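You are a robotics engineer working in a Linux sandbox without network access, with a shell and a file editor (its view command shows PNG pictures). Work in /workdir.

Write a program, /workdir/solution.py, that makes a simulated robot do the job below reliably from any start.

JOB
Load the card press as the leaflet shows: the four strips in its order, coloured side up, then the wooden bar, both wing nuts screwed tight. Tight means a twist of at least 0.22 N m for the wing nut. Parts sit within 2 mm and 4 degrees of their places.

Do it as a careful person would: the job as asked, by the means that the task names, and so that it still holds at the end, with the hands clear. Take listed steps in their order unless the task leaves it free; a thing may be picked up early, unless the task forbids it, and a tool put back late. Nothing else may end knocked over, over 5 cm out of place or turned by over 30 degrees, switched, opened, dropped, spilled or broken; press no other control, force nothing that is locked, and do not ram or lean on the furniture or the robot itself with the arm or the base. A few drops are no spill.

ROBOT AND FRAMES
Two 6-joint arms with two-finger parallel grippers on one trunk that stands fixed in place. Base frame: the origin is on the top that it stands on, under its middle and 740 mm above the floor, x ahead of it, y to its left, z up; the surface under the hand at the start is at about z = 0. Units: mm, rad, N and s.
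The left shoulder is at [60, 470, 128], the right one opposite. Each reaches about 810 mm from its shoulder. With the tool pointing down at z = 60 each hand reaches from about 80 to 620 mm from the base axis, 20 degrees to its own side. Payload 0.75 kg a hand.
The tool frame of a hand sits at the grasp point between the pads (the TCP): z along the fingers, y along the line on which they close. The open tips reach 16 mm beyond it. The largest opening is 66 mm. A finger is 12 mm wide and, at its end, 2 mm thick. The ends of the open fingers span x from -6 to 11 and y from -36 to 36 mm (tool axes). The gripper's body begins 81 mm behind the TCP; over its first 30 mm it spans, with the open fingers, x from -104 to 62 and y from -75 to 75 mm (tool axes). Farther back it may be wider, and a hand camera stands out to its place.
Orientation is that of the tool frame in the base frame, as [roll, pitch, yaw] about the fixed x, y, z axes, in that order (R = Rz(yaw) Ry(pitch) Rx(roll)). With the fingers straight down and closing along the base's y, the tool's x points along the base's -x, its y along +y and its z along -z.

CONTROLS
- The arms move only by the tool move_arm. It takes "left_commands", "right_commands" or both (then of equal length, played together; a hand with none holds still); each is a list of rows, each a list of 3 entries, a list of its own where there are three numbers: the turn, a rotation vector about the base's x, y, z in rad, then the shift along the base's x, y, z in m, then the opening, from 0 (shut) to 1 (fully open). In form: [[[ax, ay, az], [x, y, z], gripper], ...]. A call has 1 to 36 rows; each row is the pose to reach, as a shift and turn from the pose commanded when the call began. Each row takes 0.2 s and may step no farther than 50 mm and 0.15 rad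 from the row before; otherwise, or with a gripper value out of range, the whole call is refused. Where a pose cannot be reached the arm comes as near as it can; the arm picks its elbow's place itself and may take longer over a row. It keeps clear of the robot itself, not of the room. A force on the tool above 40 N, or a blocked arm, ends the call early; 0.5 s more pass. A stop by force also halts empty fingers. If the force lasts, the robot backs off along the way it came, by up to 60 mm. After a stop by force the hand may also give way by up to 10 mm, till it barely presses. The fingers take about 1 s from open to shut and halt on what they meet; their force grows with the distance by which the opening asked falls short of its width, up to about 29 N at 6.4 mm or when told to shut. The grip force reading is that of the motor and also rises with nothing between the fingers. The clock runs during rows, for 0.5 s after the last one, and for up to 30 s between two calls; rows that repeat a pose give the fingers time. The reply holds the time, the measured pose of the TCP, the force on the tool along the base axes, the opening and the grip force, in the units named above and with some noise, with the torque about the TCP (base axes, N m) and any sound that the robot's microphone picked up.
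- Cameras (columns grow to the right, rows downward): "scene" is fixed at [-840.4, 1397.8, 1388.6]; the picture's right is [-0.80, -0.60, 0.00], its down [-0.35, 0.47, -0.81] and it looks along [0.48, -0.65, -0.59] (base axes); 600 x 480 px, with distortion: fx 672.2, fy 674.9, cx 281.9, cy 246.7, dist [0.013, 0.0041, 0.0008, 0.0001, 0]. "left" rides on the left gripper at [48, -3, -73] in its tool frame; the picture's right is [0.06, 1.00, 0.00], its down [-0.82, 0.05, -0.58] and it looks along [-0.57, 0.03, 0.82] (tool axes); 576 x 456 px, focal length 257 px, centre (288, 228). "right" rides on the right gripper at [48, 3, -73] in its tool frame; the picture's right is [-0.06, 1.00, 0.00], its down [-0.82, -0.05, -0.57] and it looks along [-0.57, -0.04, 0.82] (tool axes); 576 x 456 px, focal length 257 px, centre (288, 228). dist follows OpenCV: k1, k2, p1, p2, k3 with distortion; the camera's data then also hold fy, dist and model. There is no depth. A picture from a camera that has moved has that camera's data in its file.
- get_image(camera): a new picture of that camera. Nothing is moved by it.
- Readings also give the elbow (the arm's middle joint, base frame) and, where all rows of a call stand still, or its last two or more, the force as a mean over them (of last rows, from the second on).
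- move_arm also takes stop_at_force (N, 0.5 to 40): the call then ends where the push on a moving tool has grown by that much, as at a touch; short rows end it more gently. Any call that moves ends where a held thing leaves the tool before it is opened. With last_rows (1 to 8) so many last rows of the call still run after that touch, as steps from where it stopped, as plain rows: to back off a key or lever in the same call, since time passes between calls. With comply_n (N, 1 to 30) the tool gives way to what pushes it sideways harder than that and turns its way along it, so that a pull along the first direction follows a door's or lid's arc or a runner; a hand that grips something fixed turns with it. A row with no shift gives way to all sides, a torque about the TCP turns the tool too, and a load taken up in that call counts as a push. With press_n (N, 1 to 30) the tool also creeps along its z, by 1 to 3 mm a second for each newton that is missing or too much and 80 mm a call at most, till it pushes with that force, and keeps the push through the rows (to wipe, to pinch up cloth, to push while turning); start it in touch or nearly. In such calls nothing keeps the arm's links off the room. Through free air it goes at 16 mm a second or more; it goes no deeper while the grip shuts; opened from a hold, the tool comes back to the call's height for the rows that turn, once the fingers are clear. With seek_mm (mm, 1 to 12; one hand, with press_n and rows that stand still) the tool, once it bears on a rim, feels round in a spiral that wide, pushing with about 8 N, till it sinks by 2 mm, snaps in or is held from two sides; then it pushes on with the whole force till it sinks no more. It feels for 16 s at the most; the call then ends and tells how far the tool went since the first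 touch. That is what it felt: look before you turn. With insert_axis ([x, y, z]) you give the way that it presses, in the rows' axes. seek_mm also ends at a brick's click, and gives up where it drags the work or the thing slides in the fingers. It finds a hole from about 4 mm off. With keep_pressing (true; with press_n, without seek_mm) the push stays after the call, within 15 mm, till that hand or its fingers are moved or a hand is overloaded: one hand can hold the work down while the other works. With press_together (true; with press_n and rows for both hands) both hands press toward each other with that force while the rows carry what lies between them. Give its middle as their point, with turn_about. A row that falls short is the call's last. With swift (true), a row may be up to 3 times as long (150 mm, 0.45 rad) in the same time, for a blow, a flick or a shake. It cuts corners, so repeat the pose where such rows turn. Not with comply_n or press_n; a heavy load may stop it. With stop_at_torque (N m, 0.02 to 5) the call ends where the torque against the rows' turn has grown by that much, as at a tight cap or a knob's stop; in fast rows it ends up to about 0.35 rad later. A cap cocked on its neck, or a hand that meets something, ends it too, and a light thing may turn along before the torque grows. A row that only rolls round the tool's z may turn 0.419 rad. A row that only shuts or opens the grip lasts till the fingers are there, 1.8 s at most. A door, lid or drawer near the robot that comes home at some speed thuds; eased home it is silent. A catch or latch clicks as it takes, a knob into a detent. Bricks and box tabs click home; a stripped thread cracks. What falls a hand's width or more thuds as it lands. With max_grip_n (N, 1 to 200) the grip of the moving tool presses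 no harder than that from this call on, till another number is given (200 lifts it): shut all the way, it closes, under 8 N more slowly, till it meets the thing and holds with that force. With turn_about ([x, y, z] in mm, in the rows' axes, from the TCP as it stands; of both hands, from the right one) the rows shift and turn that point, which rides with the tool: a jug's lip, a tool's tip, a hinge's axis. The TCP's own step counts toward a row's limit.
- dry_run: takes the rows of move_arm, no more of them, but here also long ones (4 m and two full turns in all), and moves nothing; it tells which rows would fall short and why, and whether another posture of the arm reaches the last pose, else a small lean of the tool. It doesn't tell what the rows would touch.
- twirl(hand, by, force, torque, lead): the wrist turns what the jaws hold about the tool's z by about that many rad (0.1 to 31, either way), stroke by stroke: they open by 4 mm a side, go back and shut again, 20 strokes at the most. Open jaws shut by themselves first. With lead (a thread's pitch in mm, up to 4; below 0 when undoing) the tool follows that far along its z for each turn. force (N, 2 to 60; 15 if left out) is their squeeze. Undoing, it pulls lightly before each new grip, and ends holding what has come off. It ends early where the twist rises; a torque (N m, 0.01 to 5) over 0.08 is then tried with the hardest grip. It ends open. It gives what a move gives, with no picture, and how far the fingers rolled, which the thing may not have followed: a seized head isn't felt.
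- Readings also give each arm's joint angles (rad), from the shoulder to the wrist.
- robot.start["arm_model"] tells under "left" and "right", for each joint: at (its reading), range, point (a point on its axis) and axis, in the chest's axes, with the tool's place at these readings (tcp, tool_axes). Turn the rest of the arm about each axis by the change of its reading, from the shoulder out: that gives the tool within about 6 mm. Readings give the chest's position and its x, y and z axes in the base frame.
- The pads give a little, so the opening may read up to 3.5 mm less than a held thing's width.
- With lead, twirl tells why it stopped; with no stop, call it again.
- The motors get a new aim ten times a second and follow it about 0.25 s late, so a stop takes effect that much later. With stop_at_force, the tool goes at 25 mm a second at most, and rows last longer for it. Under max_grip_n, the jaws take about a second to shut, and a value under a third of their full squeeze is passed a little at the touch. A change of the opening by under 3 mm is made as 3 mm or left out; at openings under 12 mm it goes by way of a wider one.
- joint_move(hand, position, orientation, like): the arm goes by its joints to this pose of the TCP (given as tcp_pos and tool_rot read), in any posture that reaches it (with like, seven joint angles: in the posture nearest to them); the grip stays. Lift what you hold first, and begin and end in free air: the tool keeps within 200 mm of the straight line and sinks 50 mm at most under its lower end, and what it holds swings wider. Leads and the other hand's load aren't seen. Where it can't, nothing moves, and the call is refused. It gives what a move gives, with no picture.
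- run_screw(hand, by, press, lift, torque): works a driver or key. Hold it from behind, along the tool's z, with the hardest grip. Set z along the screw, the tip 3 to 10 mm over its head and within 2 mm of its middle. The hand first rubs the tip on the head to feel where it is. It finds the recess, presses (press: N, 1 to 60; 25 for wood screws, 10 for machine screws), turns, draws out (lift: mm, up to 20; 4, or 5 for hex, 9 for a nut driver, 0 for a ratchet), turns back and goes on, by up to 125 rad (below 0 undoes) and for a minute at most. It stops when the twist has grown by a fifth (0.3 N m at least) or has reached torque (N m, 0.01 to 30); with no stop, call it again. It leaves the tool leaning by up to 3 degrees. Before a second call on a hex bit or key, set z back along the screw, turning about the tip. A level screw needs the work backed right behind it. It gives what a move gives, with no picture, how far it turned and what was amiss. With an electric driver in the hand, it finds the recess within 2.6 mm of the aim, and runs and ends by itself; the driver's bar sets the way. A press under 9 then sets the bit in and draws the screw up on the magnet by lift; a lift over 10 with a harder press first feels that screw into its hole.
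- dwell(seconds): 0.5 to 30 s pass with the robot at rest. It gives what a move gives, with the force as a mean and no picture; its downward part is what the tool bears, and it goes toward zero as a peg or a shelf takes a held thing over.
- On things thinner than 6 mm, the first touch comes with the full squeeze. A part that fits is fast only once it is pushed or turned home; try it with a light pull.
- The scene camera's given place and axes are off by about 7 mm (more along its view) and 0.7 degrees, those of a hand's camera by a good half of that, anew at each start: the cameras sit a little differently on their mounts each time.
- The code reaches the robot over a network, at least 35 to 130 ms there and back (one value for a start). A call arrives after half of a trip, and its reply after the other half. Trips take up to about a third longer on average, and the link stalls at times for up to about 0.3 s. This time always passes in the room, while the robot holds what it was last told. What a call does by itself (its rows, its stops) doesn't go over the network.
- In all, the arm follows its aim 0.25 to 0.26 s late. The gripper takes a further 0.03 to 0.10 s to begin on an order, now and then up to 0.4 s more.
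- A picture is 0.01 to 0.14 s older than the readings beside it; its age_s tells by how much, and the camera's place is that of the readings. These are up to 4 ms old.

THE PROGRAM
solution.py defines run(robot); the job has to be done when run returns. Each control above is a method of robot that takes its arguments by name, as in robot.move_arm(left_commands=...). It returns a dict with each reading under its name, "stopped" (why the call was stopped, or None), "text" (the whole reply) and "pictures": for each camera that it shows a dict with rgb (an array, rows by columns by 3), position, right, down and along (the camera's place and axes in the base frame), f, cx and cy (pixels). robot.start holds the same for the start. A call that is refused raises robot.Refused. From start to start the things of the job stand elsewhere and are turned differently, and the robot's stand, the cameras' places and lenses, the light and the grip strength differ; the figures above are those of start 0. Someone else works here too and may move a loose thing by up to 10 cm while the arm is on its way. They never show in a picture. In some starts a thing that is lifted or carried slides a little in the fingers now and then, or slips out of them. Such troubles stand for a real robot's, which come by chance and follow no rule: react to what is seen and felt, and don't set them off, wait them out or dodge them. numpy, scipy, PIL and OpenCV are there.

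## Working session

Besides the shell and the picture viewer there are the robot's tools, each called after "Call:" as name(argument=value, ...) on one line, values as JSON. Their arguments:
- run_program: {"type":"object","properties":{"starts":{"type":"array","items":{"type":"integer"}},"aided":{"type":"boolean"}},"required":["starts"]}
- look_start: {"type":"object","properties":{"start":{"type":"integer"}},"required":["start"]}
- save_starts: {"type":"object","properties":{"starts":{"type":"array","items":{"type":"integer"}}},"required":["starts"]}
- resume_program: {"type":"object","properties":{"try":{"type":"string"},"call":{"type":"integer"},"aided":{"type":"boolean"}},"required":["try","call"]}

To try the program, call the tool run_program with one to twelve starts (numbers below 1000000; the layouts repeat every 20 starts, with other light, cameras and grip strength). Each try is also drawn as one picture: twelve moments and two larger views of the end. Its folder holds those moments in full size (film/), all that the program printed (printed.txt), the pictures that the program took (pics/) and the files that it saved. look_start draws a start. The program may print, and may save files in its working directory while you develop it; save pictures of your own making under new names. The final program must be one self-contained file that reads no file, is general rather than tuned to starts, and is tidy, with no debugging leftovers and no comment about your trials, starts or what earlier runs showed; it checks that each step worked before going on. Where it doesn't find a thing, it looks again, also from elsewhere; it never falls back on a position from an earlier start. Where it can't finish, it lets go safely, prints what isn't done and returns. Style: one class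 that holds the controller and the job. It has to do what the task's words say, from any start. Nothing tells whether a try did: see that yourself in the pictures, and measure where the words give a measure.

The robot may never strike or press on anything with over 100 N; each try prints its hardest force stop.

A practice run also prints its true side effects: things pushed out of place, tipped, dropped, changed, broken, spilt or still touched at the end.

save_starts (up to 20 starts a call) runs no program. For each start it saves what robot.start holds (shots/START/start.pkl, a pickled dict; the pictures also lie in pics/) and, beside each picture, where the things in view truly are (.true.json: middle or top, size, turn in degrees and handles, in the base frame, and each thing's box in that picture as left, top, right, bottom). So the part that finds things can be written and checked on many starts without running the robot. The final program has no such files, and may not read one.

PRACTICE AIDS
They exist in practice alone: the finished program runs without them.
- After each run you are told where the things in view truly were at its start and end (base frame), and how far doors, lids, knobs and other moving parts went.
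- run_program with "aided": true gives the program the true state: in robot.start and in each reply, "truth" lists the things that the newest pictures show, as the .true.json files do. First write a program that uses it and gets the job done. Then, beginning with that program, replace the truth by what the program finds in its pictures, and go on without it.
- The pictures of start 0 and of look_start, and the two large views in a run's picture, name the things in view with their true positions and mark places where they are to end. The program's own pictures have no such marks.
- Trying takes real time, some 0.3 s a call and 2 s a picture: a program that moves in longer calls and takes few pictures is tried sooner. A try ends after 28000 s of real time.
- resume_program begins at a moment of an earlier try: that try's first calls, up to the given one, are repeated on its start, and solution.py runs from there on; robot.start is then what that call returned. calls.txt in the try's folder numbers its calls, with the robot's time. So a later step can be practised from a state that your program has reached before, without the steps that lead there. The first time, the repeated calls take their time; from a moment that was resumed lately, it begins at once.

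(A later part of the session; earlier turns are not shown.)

```bash
cd /workdir; cat src/b_grid.py src/c_press.py src/d_edges.py
```

```text
# ---------------------------------------------------------------- pictures

def project(view, points):
    local = (np.asarray(points, float) - view.pose[:3, 3]) @ view.pose[:3, :3]
    return view.focal * local[..., :2] / np.maximum(local[..., 2:], 1e-3) + view.centre


def sight(view, pixels):
    """Rays through pixels, in the camera's axes."""
    flat = (np.asarray(pixels, float) - view.centre) / view.focal
    return np.concatenate([flat, np.ones_like(flat[..., :1])], -1)


def on_level(view, pixels, height):
    rays = sight(view, pixels) @ view.pose[:3, :3].T
    reach = (height - view.pose[2, 3]) / np.minimum(rays[..., 2:], -1e-3)
    return view.pose[:3, 3] + rays * reach


def sample(image, pixels):
    """The image's values at an array of pixel places (zero outside)."""
    shape = pixels.shape[:-1]
    flat = np.clip(pixels.reshape(-1, 2), -9, 9999).astype(np.float32)
    flat = np.concatenate([flat, np.zeros((-len(flat) % 256, 2), np.float32)]).reshape(-1, 256, 2)
    values = cv2.remap(image, flat, None, cv2.INTER_LINEAR)
    return values.reshape(-1, *image.shape[2:])[:int(np.prod(shape))].reshape(shape + image.shape[2:])


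def grid_marks(view):
    """Points on thin light lines over a grey ground: their pixels and directions."""
    grey = cv2.GaussianBlur(np.log(view.rgb.astype(np.float32).mean(2) + 12), (0, 0), 0.9)
    gx, gy = (cv2.Sobel(grey, -1, *order, scale=1 / 8) for order in ((1, 0), (0, 1)))
    gxx, gxy, gyy = (cv2.Sobel(grey, -1, *order, scale=1 / 4) for order in ((2, 0), (1, 1), (0, 2)))
    crest = np.maximum(-(gxx + gyy), 0)
    cos2, sin2, size = (cv2.GaussianBlur(part * crest, (0, 0), 1.5)
                        for part in ((gxx - gyy) / 2, gxy, np.hypot((gxx - gyy) / 2, gxy)))
    angle = np.arctan2(sin2, cos2) / 2
    nx, ny = -np.sin(angle), np.cos(angle)
    bend = -(gxx * nx * nx + 2 * gxy * nx * ny + gyy * ny * ny)
    aside = (gx * nx + gy * ny) / np.maximum(bend, 1e-9)
    soft = cv2.GaussianBlur(view.rgb, (0, 0), 2).astype(np.float32)
    ground = ((soft[..., 0] - soft[..., 2] < 0.22 * soft.mean(2)) & (soft.mean(2) > 45)
              & (np.ptp(soft, axis=2) < 0.45 * soft.max(2)))
    found = ((np.abs(aside) * np.maximum(np.abs(nx), np.abs(ny)) <= 0.5) & (bend > 0.005)
             & (cv2.erode(ground.astype(np.uint8), np.ones((5, 5))) > 0)
             & (np.hypot(cos2, sin2) > 0.6 * size)
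             & (cv2.GaussianBlur(np.hypot(gx, gy), (0, 0), 1.5) < 0.02 + bend))
    found[:3] = found[-3:] = found[:, :3] = found[:, -3:] = False
    _, labels, stats, _ = cv2.connectedComponentsWithStats(found.astype(np.uint8))
    found &= stats[labels, cv2.CC_STAT_AREA] >= 6
    rows, columns = np.nonzero(found)
    return (np.c_[columns + (aside * nx)[found], rows + (aside * ny)[found]],
            np.c_[ny[found], -nx[found]])


def grid_family(rays, directions, rotation):
    """For each mark, the axis that is constant along its line: 0 for x, 1 for y."""
    along = np.c_[directions, np.zeros(len(rays))] @ rotation.T
    along -= rays * along[:, 2:] / np.minimum(rays[:, 2:], -1e-3)
    return (np.abs(along[:, 0]) > np.abs(along[:, 1])).astype(int)


def rough_on_grid(view, pixels, directions):
    """The camera's pose from the grid alone, up to whole cells."""
    rotation, place = view.pose[:3, :3], view.pose[:3, 3]
    local = sight(view, pixels)
    steep = unit(local @ rotation.T)[:, 2] < -0.4
    pixels, directions, local = pixels[steep], directions[steep], local[steep]
    drawn = np.zeros(view.rgb.shape[:2], np.uint8)
    drawn[tuple(np.round(pixels[:, ::-1]).astype(int).T)] = 255
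    lines = cv2.HoughLinesP(drawn, 1, np.pi / 360, 22, minLineLength=35, maxLineGap=8)
    if lines is None:
        return view.pose
    lines = lines.reshape(-1, 2, 2).astype(float)
    normals = unit(np.cross(sight(view, lines[:, 0]), sight(view, lines[:, 1])))
    lengths = np.linalg.norm(lines[:, 0] - lines[:, 1], axis=1)
    for width in (0.1, 0.1, 0.06, 0.04, 0.03, 0.02, 0.015, 0.015):
        turned = normals @ rotation.T
        axes = np.eye(3)[np.abs(turned[:, :2]).argmin(1)]
        miss, slope = (turned * axes).sum(1), np.cross(turned, axes)
        weights = (lengths / 50) ** 2 / (1 + (miss / width) ** 2) ** 2
        rotation = turn(-np.linalg.solve(slope.T @ (slope * weights[:, None]) + 0.05 * np.eye(3),
                                         slope.T @ (weights * miss))) @ rotation
    rays = local @ rotation.T
    family = grid_family(rays, directions, rotation)
    across = rays[np.arange(len(rays)), family] / -rays[:, 2]
    heights = place[2] - BOARD_TOP + np.arange(-20, 20, 0.5)
    waves = np.array([np.exp(2j * np.pi / GRID * heights[:, None] * across[family == axis]).sum(1)
                      for axis in (0, 1)])
    best = np.abs(waves).sum(0).argmax()
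    spot = GRID / 2 - np.angle(waves[:, best]) * GRID / (2 * np.pi)
    spot += np.round((place[:2] - spot) / GRID) * GRID
    return frame(rotation, np.r_[spot, heights[best] + BOARD_TOP])


def fit_on_grid(view, pixels, directions, start, doubt):
    """Refines a camera pose on the grid's lines.

    Returns the pose, what the picture alone tells of it (an inverse covariance), and
    whether the lines agree with it."""
    local, each = sight(view, pixels), np.arange(len(pixels))
    pose, prior = start, np.linalg.inv(doubt)
    for step in range(14):
        rotation, place = pose[:3, :3], pose[:3, 3]
        rays = local @ rotation.T
        family = grid_family(rays, directions, rotation)
        spots = place + rays * (BOARD_TOP - place[2]) / np.minimum(rays[:, 2:], -1e-3)
        spots[each, family] = np.floor(spots[each, family] / GRID) * GRID + GRID / 2
        lines = np.eye(3)[1 - family]
        normals = np.cross(lines, spots - place)
        seen = normals @ rotation
        scale = view.focal / np.hypot(seen[:, 0], seen[:, 1])
        miss = (seen * local).sum(1) * scale
        slope = np.c_[np.cross(rays, normals), np.cross(lines, rays)] * scale[:, None]
        gap = GRID * np.abs(slope[each, 3 + family])
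        usable = ((rays[:, 2] < -0.25) & (gap > 5) & on_board(spots, -8)
                  & (np.abs((seen[:, :2] * directions).sum(1)) * scale < 0.2 * view.focal)
                  & ((np.abs(spots[:, 0]) > 52) | (np.abs(spots[:, 1]) > 127)))
        width = np.sqrt(((slope @ doubt) * slope).sum(1) * 0.4 ** step + 0.3 ** 2)
        weights = 0.1 * usable * (width < 0.3 * gap) / (1 + (miss / (2 * width)) ** 2) ** 2 / width ** 2
        told = slope.T @ (slope * weights[:, None])
        pose = nudged(pose, -np.linalg.solve(told + prior,
                                             slope.T @ (weights * miss) + prior @ offset(start, pose)))
    good = usable & (np.abs(miss) < 0.6)
    agrees = good.sum() > 0.7 * usable.sum() and np.bincount(family[good], minlength=2).min() > 60
    return pose, told, agrees


def on_board(points, margin=0.0):
    x, y = points[..., 0], points[..., 1]
    return ((x > BOARD_X[0] - margin) & (x < BOARD_X[1] + margin)
            & (y > BOARD_Y[0] - margin) & (y < BOARD_Y[1] + margin))


def warmth(rgb):
    """High on wood, low on the grey board and on steel."""
    colour = rgb.astype(np.float32) + 8
    return (colour[..., 0] - colour[..., 2]) / colour.sum(-1)


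def press_cell(view):
    """Where the press's middle lies in the frame of a view that is right up to whole cells."""
    sides = [(side, end) for side in (-1, 1) for end in (-1, 1)]
    pairs = [([side * 20, end * y, BLOCK_TOP], [side * 33, end * y, 16])
             for side, end in sides for y in (10, 30, 50, 70)]
    pairs += [([side * 10, end * 103, BLOCK_TOP], [side * 10, end * 120, BLOCK_TOP]) for side, end in sides]
    pairs += [([side * 45, end * y, 18], [side * 60, end * y, 18]) for side, end in sides for y in (98, 110)]
    pairs += [([side * x, end * 120, 18], [side * x, end * 133, 18]) for side, end in sides for x in (31, 43)]
    cells = np.array([(x, y, 0) for x in range(100, 560, 20) for y in range(-300, 320, 20)])
    pixels = project(view, cells[:, None, None] + np.array(pairs))
    values = sample(cv2.GaussianBlur(warmth(view.rgb), (0, 0), 1), pixels)
    inside = ((pixels > 1) & (pixels < 2 * view.centre - 1)).all((2, 3))
    scores = (np.clip((values[..., 0] - values[..., 1]) / 0.1, -1, 1) * inside).mean(1)
    second, best = np.argsort(scores)[-2:]
    return cells[best] if scores[best] > max(0.5, scores[second] + 0.08) else None


def finger_mask(view):
    """Non-zero where the hand's own fingers are in the picture."""
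    mask = np.zeros(view.rgb.shape[:2], np.uint8)
    for side in (-1, 1):
        corners = (FINGER + [0, view.opening / 2, 0]) * [1, side, 1]
        pixels = np.round(project(view, carry(view.tool, corners))).astype(np.int32)
        cv2.fillConvexPoly(mask, cv2.convexHull(pixels), 1)
    return cv2.dilate(mask, np.ones((7, 7), np.uint8))


def slab_outline(size, holes=True):
    """Points on the rim of a slab's top face and of its holes, with their ways out of the face."""
    width, length, thickness = size / 2
    points, outward = [], []
    for side in (-1, 1):
        for y in np.linspace(3 - length, length - 3, 60):
            points.append([side * width, y, thickness])
            outward.append(side * X)
        for x in np.linspace(3 - width, width - 3, 20):
            points.append([x, side * length, thickness])
            outward.append(side * Y)
    for side in (-1, 1):
        for angle in np.linspace(0, 2 * np.pi, 24 * holes, endpoint=False):
            way = np.array([np.cos(angle), np.sin(angle), 0])
            points.append(side * STUD_Y * Y + thickness * Z + HOLE_RADIUS * way)
            outward.append(-way)
    return np.array(points), np.array(outward)


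def edge_misses(view, pose, outline, reach):
    """How far, in pixels, the picture's edges lie outside an outline; the slope of that
    with the outline's pose; and which points were in sight and which found an edge."""
    points, outward = carry(pose, outline[0]), outline[1] @ pose[:3, :3].T
    pixels = project(view, points)
    tangents = unit(project(view, points + 0.1 * np.cross(pose[:3, 2], outward)) - pixels)
    normals = tangents[:, ::-1] * [1, -1]
    normals *= np.sign(((project(view, points + 0.1 * outward) - pixels) * normals).sum(1))[:, None]
    steps = np.arange(-reach - 2.5, reach + 2.6, 0.5)
    track = pixels[:, None] + steps[:, None] * normals[:, None]
    in_sight = (((track > 1) & (track < 2 * view.centre - 1)).all((1, 2))
                & ~sample(view.fingers, track).any(1))
    colours = np.mean([sample(view.tones, track + aside * tangents[:, None]) for aside in (-1, 0, 1)], 0)
    change = np.linalg.norm(colours[:, 4:] - colours[:, :-4], axis=2)
    foreign = np.linalg.norm(colours[:, :-6] - colours[:, :3].mean(1, keepdims=True), axis=2)
    below, peak, above = change[:, :-2], change[:, 1:-1], change[:, 2:]
    places = steps[3:-3] + 0.25 * (above - below) / np.maximum(2 * peak - above - below, 1e-6)
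    scores = ((peak >= below) & (peak > above) & (peak > 0.07)) * np.minimum(peak, 0.3) * np.exp(
        -0.5 * (steps[3:-3] / reach) ** 2 - np.maximum(foreign - 0.35 * peak, 0) / 0.15)
    best = scores.argmax(1)
    each = np.arange(len(best))
    pull = np.stack([((project(view, points + 0.1 * axis) - pixels) * normals).sum(1) / 0.1
                     for axis in np.eye(3)], 1)
    slope = np.c_[np.cross(points - pose[:3, 3], pull), pull]
    found = in_sight & (scores[each, best] > 0.01)
    return np.where(found, places[each, best], 0), slope, in_sight, found


def fit_outline(views, outline, start, doubt, reaches=(9, 9, 6, 4, 3, 2, 2)):
    """The pose at which an outline meets the pictures' edges; and for each picture and
    point, whether it is in sight and whether it lies on an edge."""
    pose, prior = start, np.linalg.inv(doubt)
    for reach in reaches:
        miss, slope, in_sight, found = map(np.concatenate, zip(
            *[edge_misses(view, pose, outline, reach) for view in views]))
        step = np.zeros(6)
        for width in (reach / 2, reach / 3, reach / 4):
            weights = found / (1 + ((miss - slope @ step) / width) ** 2) ** 2 / (1 + width ** 2)
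            step = np.linalg.solve(slope.T @ (slope * weights[:, None]) + prior,
                                   slope.T @ (weights * miss) - prior @ offset(start, pose))
        pose = nudged(pose, step)
    met = found & (np.abs(miss - slope @ step) < 1)
    return pose, in_sight.reshape(len(views), -1), met.reshape(len(views), -1)
```

```bash
cd /workdir; cat src/e_slab.py src/f_nut.py; cat dev.py fake.py viz.py vv.py
```

```text
def plan_view(view, image, height, step):
    """The image as it lies on a level, a row for each x; which of it is in sight; its corner."""
    corner = np.round(view.pose[:3, 3] + [0, 0, height - view.pose[2, 3]]) - [360, 360, 0]
    lattice = np.mgrid[0:720:step, 0:720:step, 0:1].reshape(3, -1).T + corner
    side = int(np.sqrt(len(lattice)))
    pixels = project(view, lattice).reshape(side, side, 2)
    steep = unit(lattice - view.pose[:3, 3])[:, 2].reshape(side, side) < -0.45
    clear = cv2.erode(1 - view.fingers, np.ones((3, 3), np.uint8), borderValue=0)
    return sample(image, pixels), steep & (sample(clear, pixels) > 0), corner


def board_colour(view):
    """The colour of the board in this picture, which stands for the light."""
    spots = np.mgrid[-160:125:10, -340:345:10, 8:9].reshape(3, -1).T
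    spots = spots[unit(spots - view.pose[:3, 3])[:, 2] < -0.3]
    pixels = project(view, spots)
    colours = sample(view.rgb, pixels).astype(float)
    grey = (np.ptp(colours, axis=1) < 0.3 * colours.max(1)) & (sample(view.fingers, pixels) == 0)
    return np.percentile(colours[grey], 55, axis=0) if grey.sum() > 20 else np.array([115.0, 118, 128])


def likeness(colours, ground, name):
    """From 0 to 1: how well colours pass for a named one, given the board's colour."""
    red, green, blue = np.moveaxis((colours + 5.0) / (ground + 5.0), -1, 0)
    level = (red + green + blue) / 3
    reddish, yellowish = (red - green) / level, (green - blue) / level
    hue = np.hypot(reddish, yellowish)
    margins = {
        "red": [(reddish - yellowish - 0.45) / 0.3],
        "blue": [(-reddish - yellowish - 0.45) / 0.3],
        "white": [(level - 1.1) / 0.3, (0.4 - hue) / 0.15],
        "black": [(0.85 - level) / 0.25, (0.5 - hue) / 0.2],
        "wood": [(yellowish - 0.15) / 0.15, (reddish - 0.1) / 0.15, (0.75 - reddish + yellowish) / 0.2],
    }[name]
    return np.clip(np.min(margins, axis=0), 0, 1)


def face_likeness(view, pose, part):
    """How much of a slab's top face shows the part's colour."""
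    face = np.mgrid[-15:16:10, -65:66:10, 0:1].reshape(3, -1).T + Z * part.size[2] / 2
    pixels = project(view, carry(pose, face))
    seen = ((pixels > 0) & (pixels < 2 * view.centre)).all(1) & (sample(view.fingers, pixels) == 0)
    if seen.sum() < 10:
        return 0.0
    return likeness(sample(view.rgb, pixels[seen]), board_colour(view), part.colour).mean()


def slab_guesses(view, part, height, step=2):
    """Level poses at which the part's colour fills its outline and edges run along it."""
    smooth = cv2.medianBlur(view.rgb, 5)
    plan, seen, corner = plan_view(view, smooth, height, step)
    tones = cv2.GaussianBlur(np.log(plan.astype(np.float32) + 40), (0, 0), 0.8)
    seen = cv2.erode(seen.astype(np.uint8), np.ones((5, 5), np.uint8)).astype(np.float32)
    colour = likeness(plan, board_colour(view), part.colour).astype(np.float32) * seen
    gradient = [cv2.Sobel(tones, -1, *order, scale=1 / 8) * seen[..., None] for order in ((0, 1), (1, 0))]
    width, length = np.round(part.size[:2] / step / 2).astype(int)
    middle, guesses = (len(plan) - 1) / 2, []
    for yaw in np.radians(np.arange(0, 180, 3.0)):
        cos, sin = np.cos(yaw), np.sin(yaw)
        across, along = (np.minimum(np.linalg.norm(a * gradient[0] + b * gradient[1], axis=2) / 0.06, 1)
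                         for a, b in ((cos, sin), (-sin, cos)))
        spin = cv2.getRotationMatrix2D((middle, middle), -np.degrees(yaw), 1)
        layers = cv2.warpAffine(np.dstack([across - along, colour]).astype(np.float32), spin, plan.shape[:2])
        sides = cv2.blur(layers[..., 0], (2 * length + 1, 1))
        ends = cv2.blur(-layers[..., 0], (1, 2 * width + 1))
        sides = np.roll(sides, width, 0), np.roll(sides, -width, 0)
        scores = (cv2.blur(layers[..., 1], (2 * length + 1, 2 * width + 1))
                  * (np.minimum(*sides) + 0.5 * sum(sides)
                     + 0.4 * (np.roll(ends, length, 1) + np.roll(ends, -length, 1))))
        for _ in range(2):
            _, score, _, spot = cv2.minMaxLoc(scores)
            cv2.circle(scores, spot, 12, 0, -1)
            column, row = cv2.invertAffineTransform(spin) @ [*spot, 1]
            guesses.append((score, yaw, corner + [row * step, column * step, -part.size[2] / 2]))
    kept = []
    for score, yaw, place in sorted(guesses, key=lambda guess: -guess[0]):
        if score > 0.15 and all(np.linalg.norm(place - other[:3, 3]) > 8 for other in kept):
            kept.append(frame(turn(yaw * Z), place))
    return kept[:8]


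def fit_slab(views, part, start, doubt, open_holes=True, least=110):
    """The part's pose near a guess, and how well the last picture bears it out, from 0 to 1.

    With fewer points of the outline in sight than least, the rest count as missed."""
    pose, in_sight, met = fit_outline(views, slab_outline(part.size, open_holes), start, doubt)
    hole_seen = not open_holes or met[-1, -48:].reshape(2, 24).sum(1).max() >= 12
    colour = min(1.0, face_likeness(views[-1], pose, part) / 0.6)
    return pose, hole_seen * colour * met[-1].sum() / max(in_sight[-1].sum(), least)


def spot_slab(views, part):
    """The part's pose, wherever it lies in the pictures, or None."""
    best, best_share = None, 0.6
    for height in (BOARD_TOP + 14, BOARD_TOP + 2, BLOCK_TOP + 10):
        for view in views:
            for guess in slab_guesses(view, part, max(height, part.size[2] + 5)):
                pose, share = fit_slab([view], part, guess, spread(3, 5), least=180)
                bare_press = np.abs(pose[:2, 3]).max() < 25 and pose[2, 3] < BLOCK_TOP
                if share > best_share and not bare_press:
                    best, best_share = pose, share
        if best_share > 0.8:
            break
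    return best


def nut_solids():
    """The corners of a wing nut's boss and wings: x along the span, z up the bore from the base."""
    ring = BOSS_RADIUS * np.exp(2j * np.pi * np.arange(20) / 20)
    boss = np.array([[spot.real, spot.imag, z] for spot in ring for z in (0, BOSS_HEIGHT)])
    wing = np.array([[x, y, z] for x, z in WING for y in (-1.5, 1.5)])
    return [boss, wing, wing * [-1, 1, 1]]


def ground_under(points):
    return BOARD_TOP * on_board(points)


def resting_nut(spot, yaw, tilt, roll):
    """A nut with its middle over a spot, its bore tipped toward yaw, let down till it touches."""
    rotation = turn((yaw + np.pi / 2) * Z) @ turn(tilt * X) @ turn(roll * Z)
    place = np.r_[spot[:2], 0] - rotation @ NUT_MIDDLE
    corners = carry(frame(rotation, place), np.concatenate(nut_solids()))
    return frame(rotation, place + (ground_under(corners) - corners[:, 2]).max() * Z)


def nut_silhouette(view, pose, solids, spacing):
    """Points on a nut's silhouette, their pixels and the silhouette's outward normals there."""
    hulls, pieces = [], []
    for solid in solids:
        corners = carry(pose, solid)
        pixels = project(view, corners)
        order = cv2.convexHull(pixels.astype(np.float32), returnPoints=False)[:, 0]
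        corners, pixels = corners[order], pixels[order]
        sides = np.roll(pixels, -1, 0) - pixels
        normals = unit(sides[:, ::-1] * [1, -1])
        ends = np.r_[0, np.cumsum(np.linalg.norm(sides, axis=1))]
        marks = np.arange(spacing / 2, ends[-1], spacing)
        side = np.searchsorted(ends, marks) - 1
        share = ((marks - ends[side]) / np.diff(ends)[side])[:, None]
        hulls.append((normals, (normals * pixels).sum(1)))
        pieces.append(np.c_[corners[side] + share * (np.roll(corners, -1, 0) - corners)[side],
                            pixels[side] + share * sides[side], normals[side]])
    for own, piece in enumerate(pieces):
        free = [(piece[:, 3:5] @ normals.T - limits).max(1) > 0
                for other, (normals, limits) in enumerate(hulls) if other != own]
        pieces[own] = piece[np.all(free, 0)]
    rim = np.concatenate(pieces)
    return rim[:, :3], rim[:, 3:5], rim[:, 5:]


def edge_maps(view, slack):
    """For twelve directions, how clear an edge with that normal is near each pixel."""
    tones = cv2.GaussianBlur(np.log(cv2.medianBlur(view.rgb, 3).astype(np.float32) + 30), (0, 0), 0.9)
    gx, gy = (cv2.Sobel(tones, -1, *order, scale=1 / 8) for order in ((1, 0), (0, 1)))
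    xx, xy, yy = (gx * gx).sum(2), (gx * gy).sum(2), (gy * gy).sum(2)
    size, normal = np.sqrt(xx + yy), np.arctan2(2 * xy, xx - yy)
    clarity = size ** 2 / (size ** 2 + 0.06 ** 2) * (view.fingers == 0)
    kernel = cv2.getStructuringElement(cv2.MORPH_ELLIPSE, (2 * slack + 1, 2 * slack + 1))
    maps = [clarity * np.exp(2.5 * (np.cos(normal - angle) - 1)) for angle in np.arange(12) * np.pi / 6]
    return np.array([cv2.dilate(layer.astype(np.float32), kernel) for layer in maps])


def edge_support(maps, pixels, normals):
    """The mean clarity of the edges under a silhouette; pixels may have leading axes."""
    layers = np.round(np.arctan2(normals[:, 1], normals[:, 0]) / np.pi * 12).astype(int) % 12
    spots = np.clip(np.round(pixels).astype(int), 0, np.array(maps.shape[:0:-1]) - 1)
    return maps[layers, spots[..., 1], spots[..., 0]].mean(-1)


def nut_guesses(views, spot, radius, count):
    """The likeliest resting poses of a nut near a spot, with their scores."""
    solids = nut_solids()
    shifts = np.mgrid[-radius:radius + 0.1:1.5, -radius:radius + 0.1:1.5, 0:1].reshape(3, -1).T
    middle = np.r_[spot[:2], BOARD_TOP + 6]
    scales = [view.focal / np.linalg.norm(middle - view.pose[:3, 3]) for view in views]
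    maps = [edge_maps(view, int(scale > 1.1)) for view, scale in zip(views, scales)]
    moves = [(project(view, middle + shifts) - project(view, middle))[:, None] for view in views]
    guesses = []
    for tilt, roll in NUT_ATTITUDES:
        for yaw in np.radians(np.arange(0, 360 if tilt else 180, 10)):
            pose = resting_nut(spot, yaw, np.radians(tilt), np.radians(roll))
            scores = 0
            for view, layers, move, scale in zip(views, maps, moves, scales):
                _, pixels, normals = nut_silhouette(view, pose, solids, 2 * scale)
                scores = scores + edge_support(layers, pixels + move, normals) / len(views)
            guesses.append((scores.max(), shifted(pose, shifts[scores.argmax()])))
    return sorted(guesses, key=lambda guess: -guess[0])[:count]


def refine_nut(views, maps, start, resting=True):
    """Draws a nut's silhouettes onto the pictures' edges. Returns a score and the pose."""
    solids, pose, prior = nut_solids(), start @ frame(place=NUT_MIDDLE), np.linalg.inv(spread(8, 2))
    start, solids = pose, [solid - NUT_MIDDLE for solid in solids]
    for reach in (4, 4, 3, 3, 2, 2, 1.5):
        normal, pull, scores = prior.copy(), -prior @ offset(start, pose), []
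        steps = np.arange(-reach, reach + 0.1, 0.5)
        for view, layers in zip(views, maps):
            points, pixels, normals = nut_silhouette(view, pose, solids, 2.0)
            scores.append(edge_support(layers, pixels, normals))
            track = pixels[:, None] + steps[:, None] * normals[:, None]
            across = normals[:, None]
            change = np.linalg.norm(sample(view.tones, track + across) - sample(view.tones, track - across), axis=2)
            likely = change / (change + 0.3) * np.exp(-0.5 * (steps / reach / 1.5) ** 2)
            miss, peak = steps[likely.argmax(1)], likely.max(1)
            weights = peak ** 2 / (1 + (2 * miss / reach) ** 2) * (sample(view.fingers, pixels) == 0)
            slope = np.stack([((project(view, points + 0.1 * axis) - pixels) * normals).sum(1) / 0.1
                              for axis in np.eye(3)], 1)
            slope = np.c_[np.cross(points - pose[:3, 3], slope), slope]
            normal += slope.T @ (slope * weights[:, None])
            pull += slope.T @ (weights * miss)
        if resting:
            corners = carry(pose, np.concatenate(solids))
            gaps = corners[:, 2] - ground_under(corners)
            slope = np.r_[np.cross(corners[gaps.argmin()] - pose[:3, 3], Z), Z]
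            normal += 30 * np.outer(slope, slope)
            pull -= 30 * slope * gaps.min()
        pose = nudged(pose, np.linalg.solve(normal, pull))
    return np.mean(scores), pose @ frame(place=-NUT_MIDDLE)


def fit_nut(views, spot, radius=7.5):
    """The score and pose of the nut that near pictures show at about a spot."""
    maps = [edge_maps(view, 0) for view in views]
    return max((refine_nut(views, maps, pose) for _, pose in nut_guesses(views, spot, radius, 12)),
               key=lambda fit: fit[0])

"""development wrapper: logging, saved state for resuming"""
import sys,pickle,copy,time,os,glob
import numpy as np,cv2
import job
from job import *
np.set_printoptions(suppress=True,linewidth=200,precision=2)
class Rec:
    def __init__(s,robot,n=0): s._r=robot; s.n=n; s.start=robot.start; s.Refused=robot.Refused; s.last=robot.start; s.truth=robot.start.get('truth'); s.log=[]
    def __getattr__(s,name):
        f=getattr(s._r,name)
        def g(**kw):
            r=f(**kw); s.n+=1; s.last=r
            if name=='get_image': s.truth=r.get('truth')
            s.log.append((s.n,name,kw,{k:v for k,v in r.items() if k!='pictures'}))
            return r
        return g
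class Dev(CardPressJob):
    def __init__(s,robot,resume=None):
        s.f=open('dev.txt','w',buffering=1); s.views=[]
        if resume:
            d=pickle.load(open(resume,'rb')); s.robot=Rec(robot,d.pop('n')); s.__dict__.update(d)
        else:
            super().__init__(Rec(robot))
    def say(s,*a):
        print('[%d]'%s.robot.n,*[np.round(x,2) if isinstance(x,(np.ndarray,float)) else x for x in a],file=s.f)
    def mark(s,name=''):
        d={k:v for k,v in s.__dict__.items() if k not in('robot','f','views')}; d['n']=s.robot.n
        pickle.dump(d,open('state_%d.pkl'%s.robot.n,'wb')); s.say('mark',name)
    def look(s,arm):
        n=len(arm.fixes); v=super().look(arm); v.n=s.robot.n; v.arm=arm.name; v.truth=s.robot.truth; s.views.append(v)
        if len(arm.fixes)==n: s.say('no fix')
        return v
    def dump(s):
        pickle.dump(s.views,open('views.pkl','wb')); pickle.dump(s.robot.log,open('log.pkl','wb'))
    def show(s,arm,T,tag=''):
        m=offset(T,s.pose(arm)); s.say(tag,'miss',m[3:].round(1),np.degrees(m[:3]).round(1),'F',arm.force,'open',arm.opening,s.robot.last.get(arm.name+'_gripper_force'),s.robot.last.get('stopped') or '')
    def held_slab(s,arm,part,grip,*a):
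        g=super().held_slab(arm,part,grip,*a); s.say(part.colour,'holes',carry(part.pose,[[0,-80,-part.size[2]/2],[0,80,-part.size[2]/2]]).round(1).ravel(),'slip',np.degrees(offset(grip,g)[:3]).round(1),offset(grip,g)[3:].round(1),'F',arm.force,arm.opening); return g
    def check_slab(s,arm,part):
        r=super().check_slab(arm,part); s.say(part.colour,'check',r,fmt(part.pose)); return r
    def settle(s,arm,pose,*a,**k):
        n=s.robot.n; m=super().settle(arm,pose,*a,**k); s.say('  settle',s.robot.n-n,m[3:].round(1),np.degrees(m[:3]).round(1)); return m
    def act(s,c,**k):
        r=super().act(c,**k)
        if r['stopped']: s.say('STOPPED',r['stopped'])
        std=('time_s','left_','right_','chest','joints allow','truth')
        extra=[l for l in r['text'].split('\n') if l.strip() and not l.startswith(std) and 'joints allow' not in l]
        if extra: s.say('TEXT',extra)
        return r
def fmt(T): return str(T[:3,3].round(1))+str(np.degrees(offset(np.eye(4),T)[:3]).round(1))
from dev import *
import pickle
def fake(start):
    st=pickle.load(open('/workdir/shots/%d/start.pkl'%start,'rb'))
    import json
    tr={}
    for f in glob.glob('/workdir/shots/%d/pics/*.true.json'%start):
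        t=json.load(open(f))
        for e in (t if isinstance(t,list) else t.get('things',t)): tr[(e['name'],tuple(e['centre']))]=e
    tr=list(tr.values())
    j=CardPressJob(SimpleNamespace(start=st))
    P=np.array([e['centre'] for e in tr if e['name']=='card press'][0])*[1,1,0]
    for a in j.arms: a.errors[3:6]=-P
    return j,P,tr
from job import *
import pickle,sys
np.set_printoptions(suppress=True,linewidth=200,precision=2)
def prep(v):
    v.fingers=finger_mask(v); v.tones=np.log(cv2.GaussianBlur(v.rgb.astype(np.float32),(0,0),0.6)+40); return v
def draw(v,pts=(),sc=2,mask=True,crop=None,label=''):
    im=cv2.resize(v.rgb[...,::-1],None,fx=sc,fy=sc,interpolation=cv2.INTER_CUBIC)
    if mask:
        c,_=cv2.findContours(cv2.resize(v.fingers,None,fx=sc,fy=sc,interpolation=0),cv2.RETR_LIST,cv2.CHAIN_APPROX_SIMPLE); cv2.drawContours(im,c,-1,(255,128,0),1)
    for k,P in enumerate(pts):
        for u in (project(v,P).reshape(-1,2)+.5)*sc-.5:
            if abs(u).max()<5000: cv2.circle(im,tuple(int(round(x*16)) for x in u),16,[(0,255,0),(0,255,255),(255,0,255),(255,255,0)][k%4],-1,cv2.LINE_AA,4)
    if crop is not None:
        x,y,w,h=[int(c*sc) for c in crop]; im=cv2.copyMakeBorder(im,2000,2000,2000,2000,0)[2000+np.clip(y,-2000,1900):,2000+np.clip(x,-2000,1900):][:h,:w].copy()
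    cv2.putText(im,label or str(getattr(v,'n','')),(4,16),0,0.55,(0,255,0),2)
    return im
def sheet(name,ims,cols):
    ims=list(ims)
    while len(ims)%cols: ims.append(ims[0]*0)
    cv2.imwrite(name,np.vstack([np.hstack(ims[i:i+cols]) for i in range(0,len(ims),cols)]))
def fmt(T): return str(T[:3,3].round(2))+str(np.degrees(offset(np.eye(4),T)[:3]).round(2))

def nutfmt(T):
    ax=T[:3,2]; up=T[:3,:3].T@Z
    return '%s yaw %.0f tilt %.0f roll %.0f span %.0f'%(carry(T,NUT_MIDDLE).round(1),np.degrees(np.arctan2(ax[1],ax[0])),np.degrees(np.arccos(ax[2])),np.degrees(np.arctan(up[0]/(up[1]+1e-9))),np.degrees(np.arctan2(T[1,0],T[0,0])))
def nutdraw(v,T,sc=4,w=100,label=''):
    c=project(v,carry(T,NUT_MIDDLE)); return draw(v,[nut_silhouette(v,T,nut_solids(),3)[0]],sc,False,(c[0]-w/2,c[1]-w/2,w,w),label)
import sys
from viz import *
V=pickle.load(open('runs/%s/views.pkl'%sys.argv[1],'rb'))
sel=[int(a) for a in sys.argv[3].split(',')] if len(sys.argv)>3 else None
w=int(sys.argv[2]) if len(sys.argv)>2 else 200
ims=[]
for v in V:
    if sel and v.n not in sel: continue
    T=[t for t in (v.truth or []) if t['name']=='wing nut']; P=[t for t in (v.truth or []) if t['name']=='card press']
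    c=project(v,carry(v.tool,[0,0,16]))
    ims.append(draw(v,[],400/w,False,(c[0]-w/2,c[1]-w*0.6,w,w),'%d %s'%(v.n,v.arm)))
sheet('v/vv.png',ims,4)
```

```bash
cd /workdir; ls runs runs/019_start12 runs/013_start12 old; cat solution.py; for r in 013 017 018 019 020; do echo "--- $r"; ls runs/${r}_start12/*.py 2>/dev/null; done
```

```text
old:
__pycache__
collect.py

runs:
002_start1
003_start12
004_start12
005_start12
005_start17
005_start3
006_start12
007_start12
008_start12
009_start12
010_start12
011_start12
012_start12
013_start12
014_start12
015_start12
016_start12
017_start12
018_start12
019_start12
020_start12
020_start3
020_start7
021_start0
021_start1
021_start2
021_start3
021_start4
021_start5
021_start6
021_start7
021_start8
021_start9
022_start10
022_start11
022_start13
022_start14
022_start15
022_start16
022_start17
022_start18
022_start19

runs/013_start12:
calls.txt
dev.txt
film
film.png
log.pkl
pics
printed.txt
solution.py
state_219.pkl
state_222.pkl
state_232.pkl
views.pkl

runs/019_start12:
calls.txt
dev.txt
film
film.png
log.pkl
pics
printed.txt
solution.py
state_334.pkl
state_347.pkl
views.pkl
import sys; sys.path.insert(0,'/workdir')
from dev import *
from viz import nutfmt
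def run(robot):
    j=Dev(robot)
    try:
        vs=[]
        for a in j.arms:
            n=len(j.views); vs+=j.survey(a)
            for v in j.views[n:]: v.kind='survey'
            for v in j.overview(a,LEAFLET_VIEWS): v.kind='leaflet'
            for v in j.overview(a,NUT_VIEWS): v.kind='nuts'
        j.measure_press(vs); j.say(fmt(j.press))
        tr={}
        for v in j.views:
            for t in v.truth: tr[(t['name'],tuple(np.round(np.array(t['centre'])/12)))]=t
        P=np.array([t['centre'] for t in tr.values() if t['name']=='card press'][0])*[1,1,0]
        nuts=[]
        for t in list(tr.values())[::-1]:
            if t['name']=='wing nut' and all(np.linalg.norm(np.array(t['centre'])-o)>20 for o in nuts): nuts.append(np.array(t['centre']))
        for c in nuts[:2]:
            spot=c-P
            a=min(j.arms,key=lambda a:j.awkwardness(a,[downward([*spot[:2],62],j.bearing(a,spot))])+0.001*np.linalg.norm(spot-carry(footing(a),a.points[0])))
            try:
                n=len(j.views); sc,N=j.inspect_nut(a,spot+[2,-2,0]); j.say(a.name,sc,nutfmt(N),'truth',[(np.array(t['centre'])-P,t['yaw'],t['tilt'],t['foot_top_z']) for t in j.robot.truth if t['name']=='wing nut' and np.linalg.norm(np.array(t['centre'])-c)<30])
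                for v in j.views[n:]: v.kind='inspect'; v.spot=spot
            except Trouble as e: j.say('TROUBLE',e,spot)
        for v in j.views: j.pose_view(j.left if v.arm=='left' else j.right,v); del v.tones
        j.mark()
    finally: j.dump()
--- 013
runs/013_start12/solution.py
--- 017
runs/017_start12/solution.py
--- 018
runs/018_start12/solution.py
--- 019
runs/019_start12/solution.py
--- 020
runs/020_start12/solution.py
```

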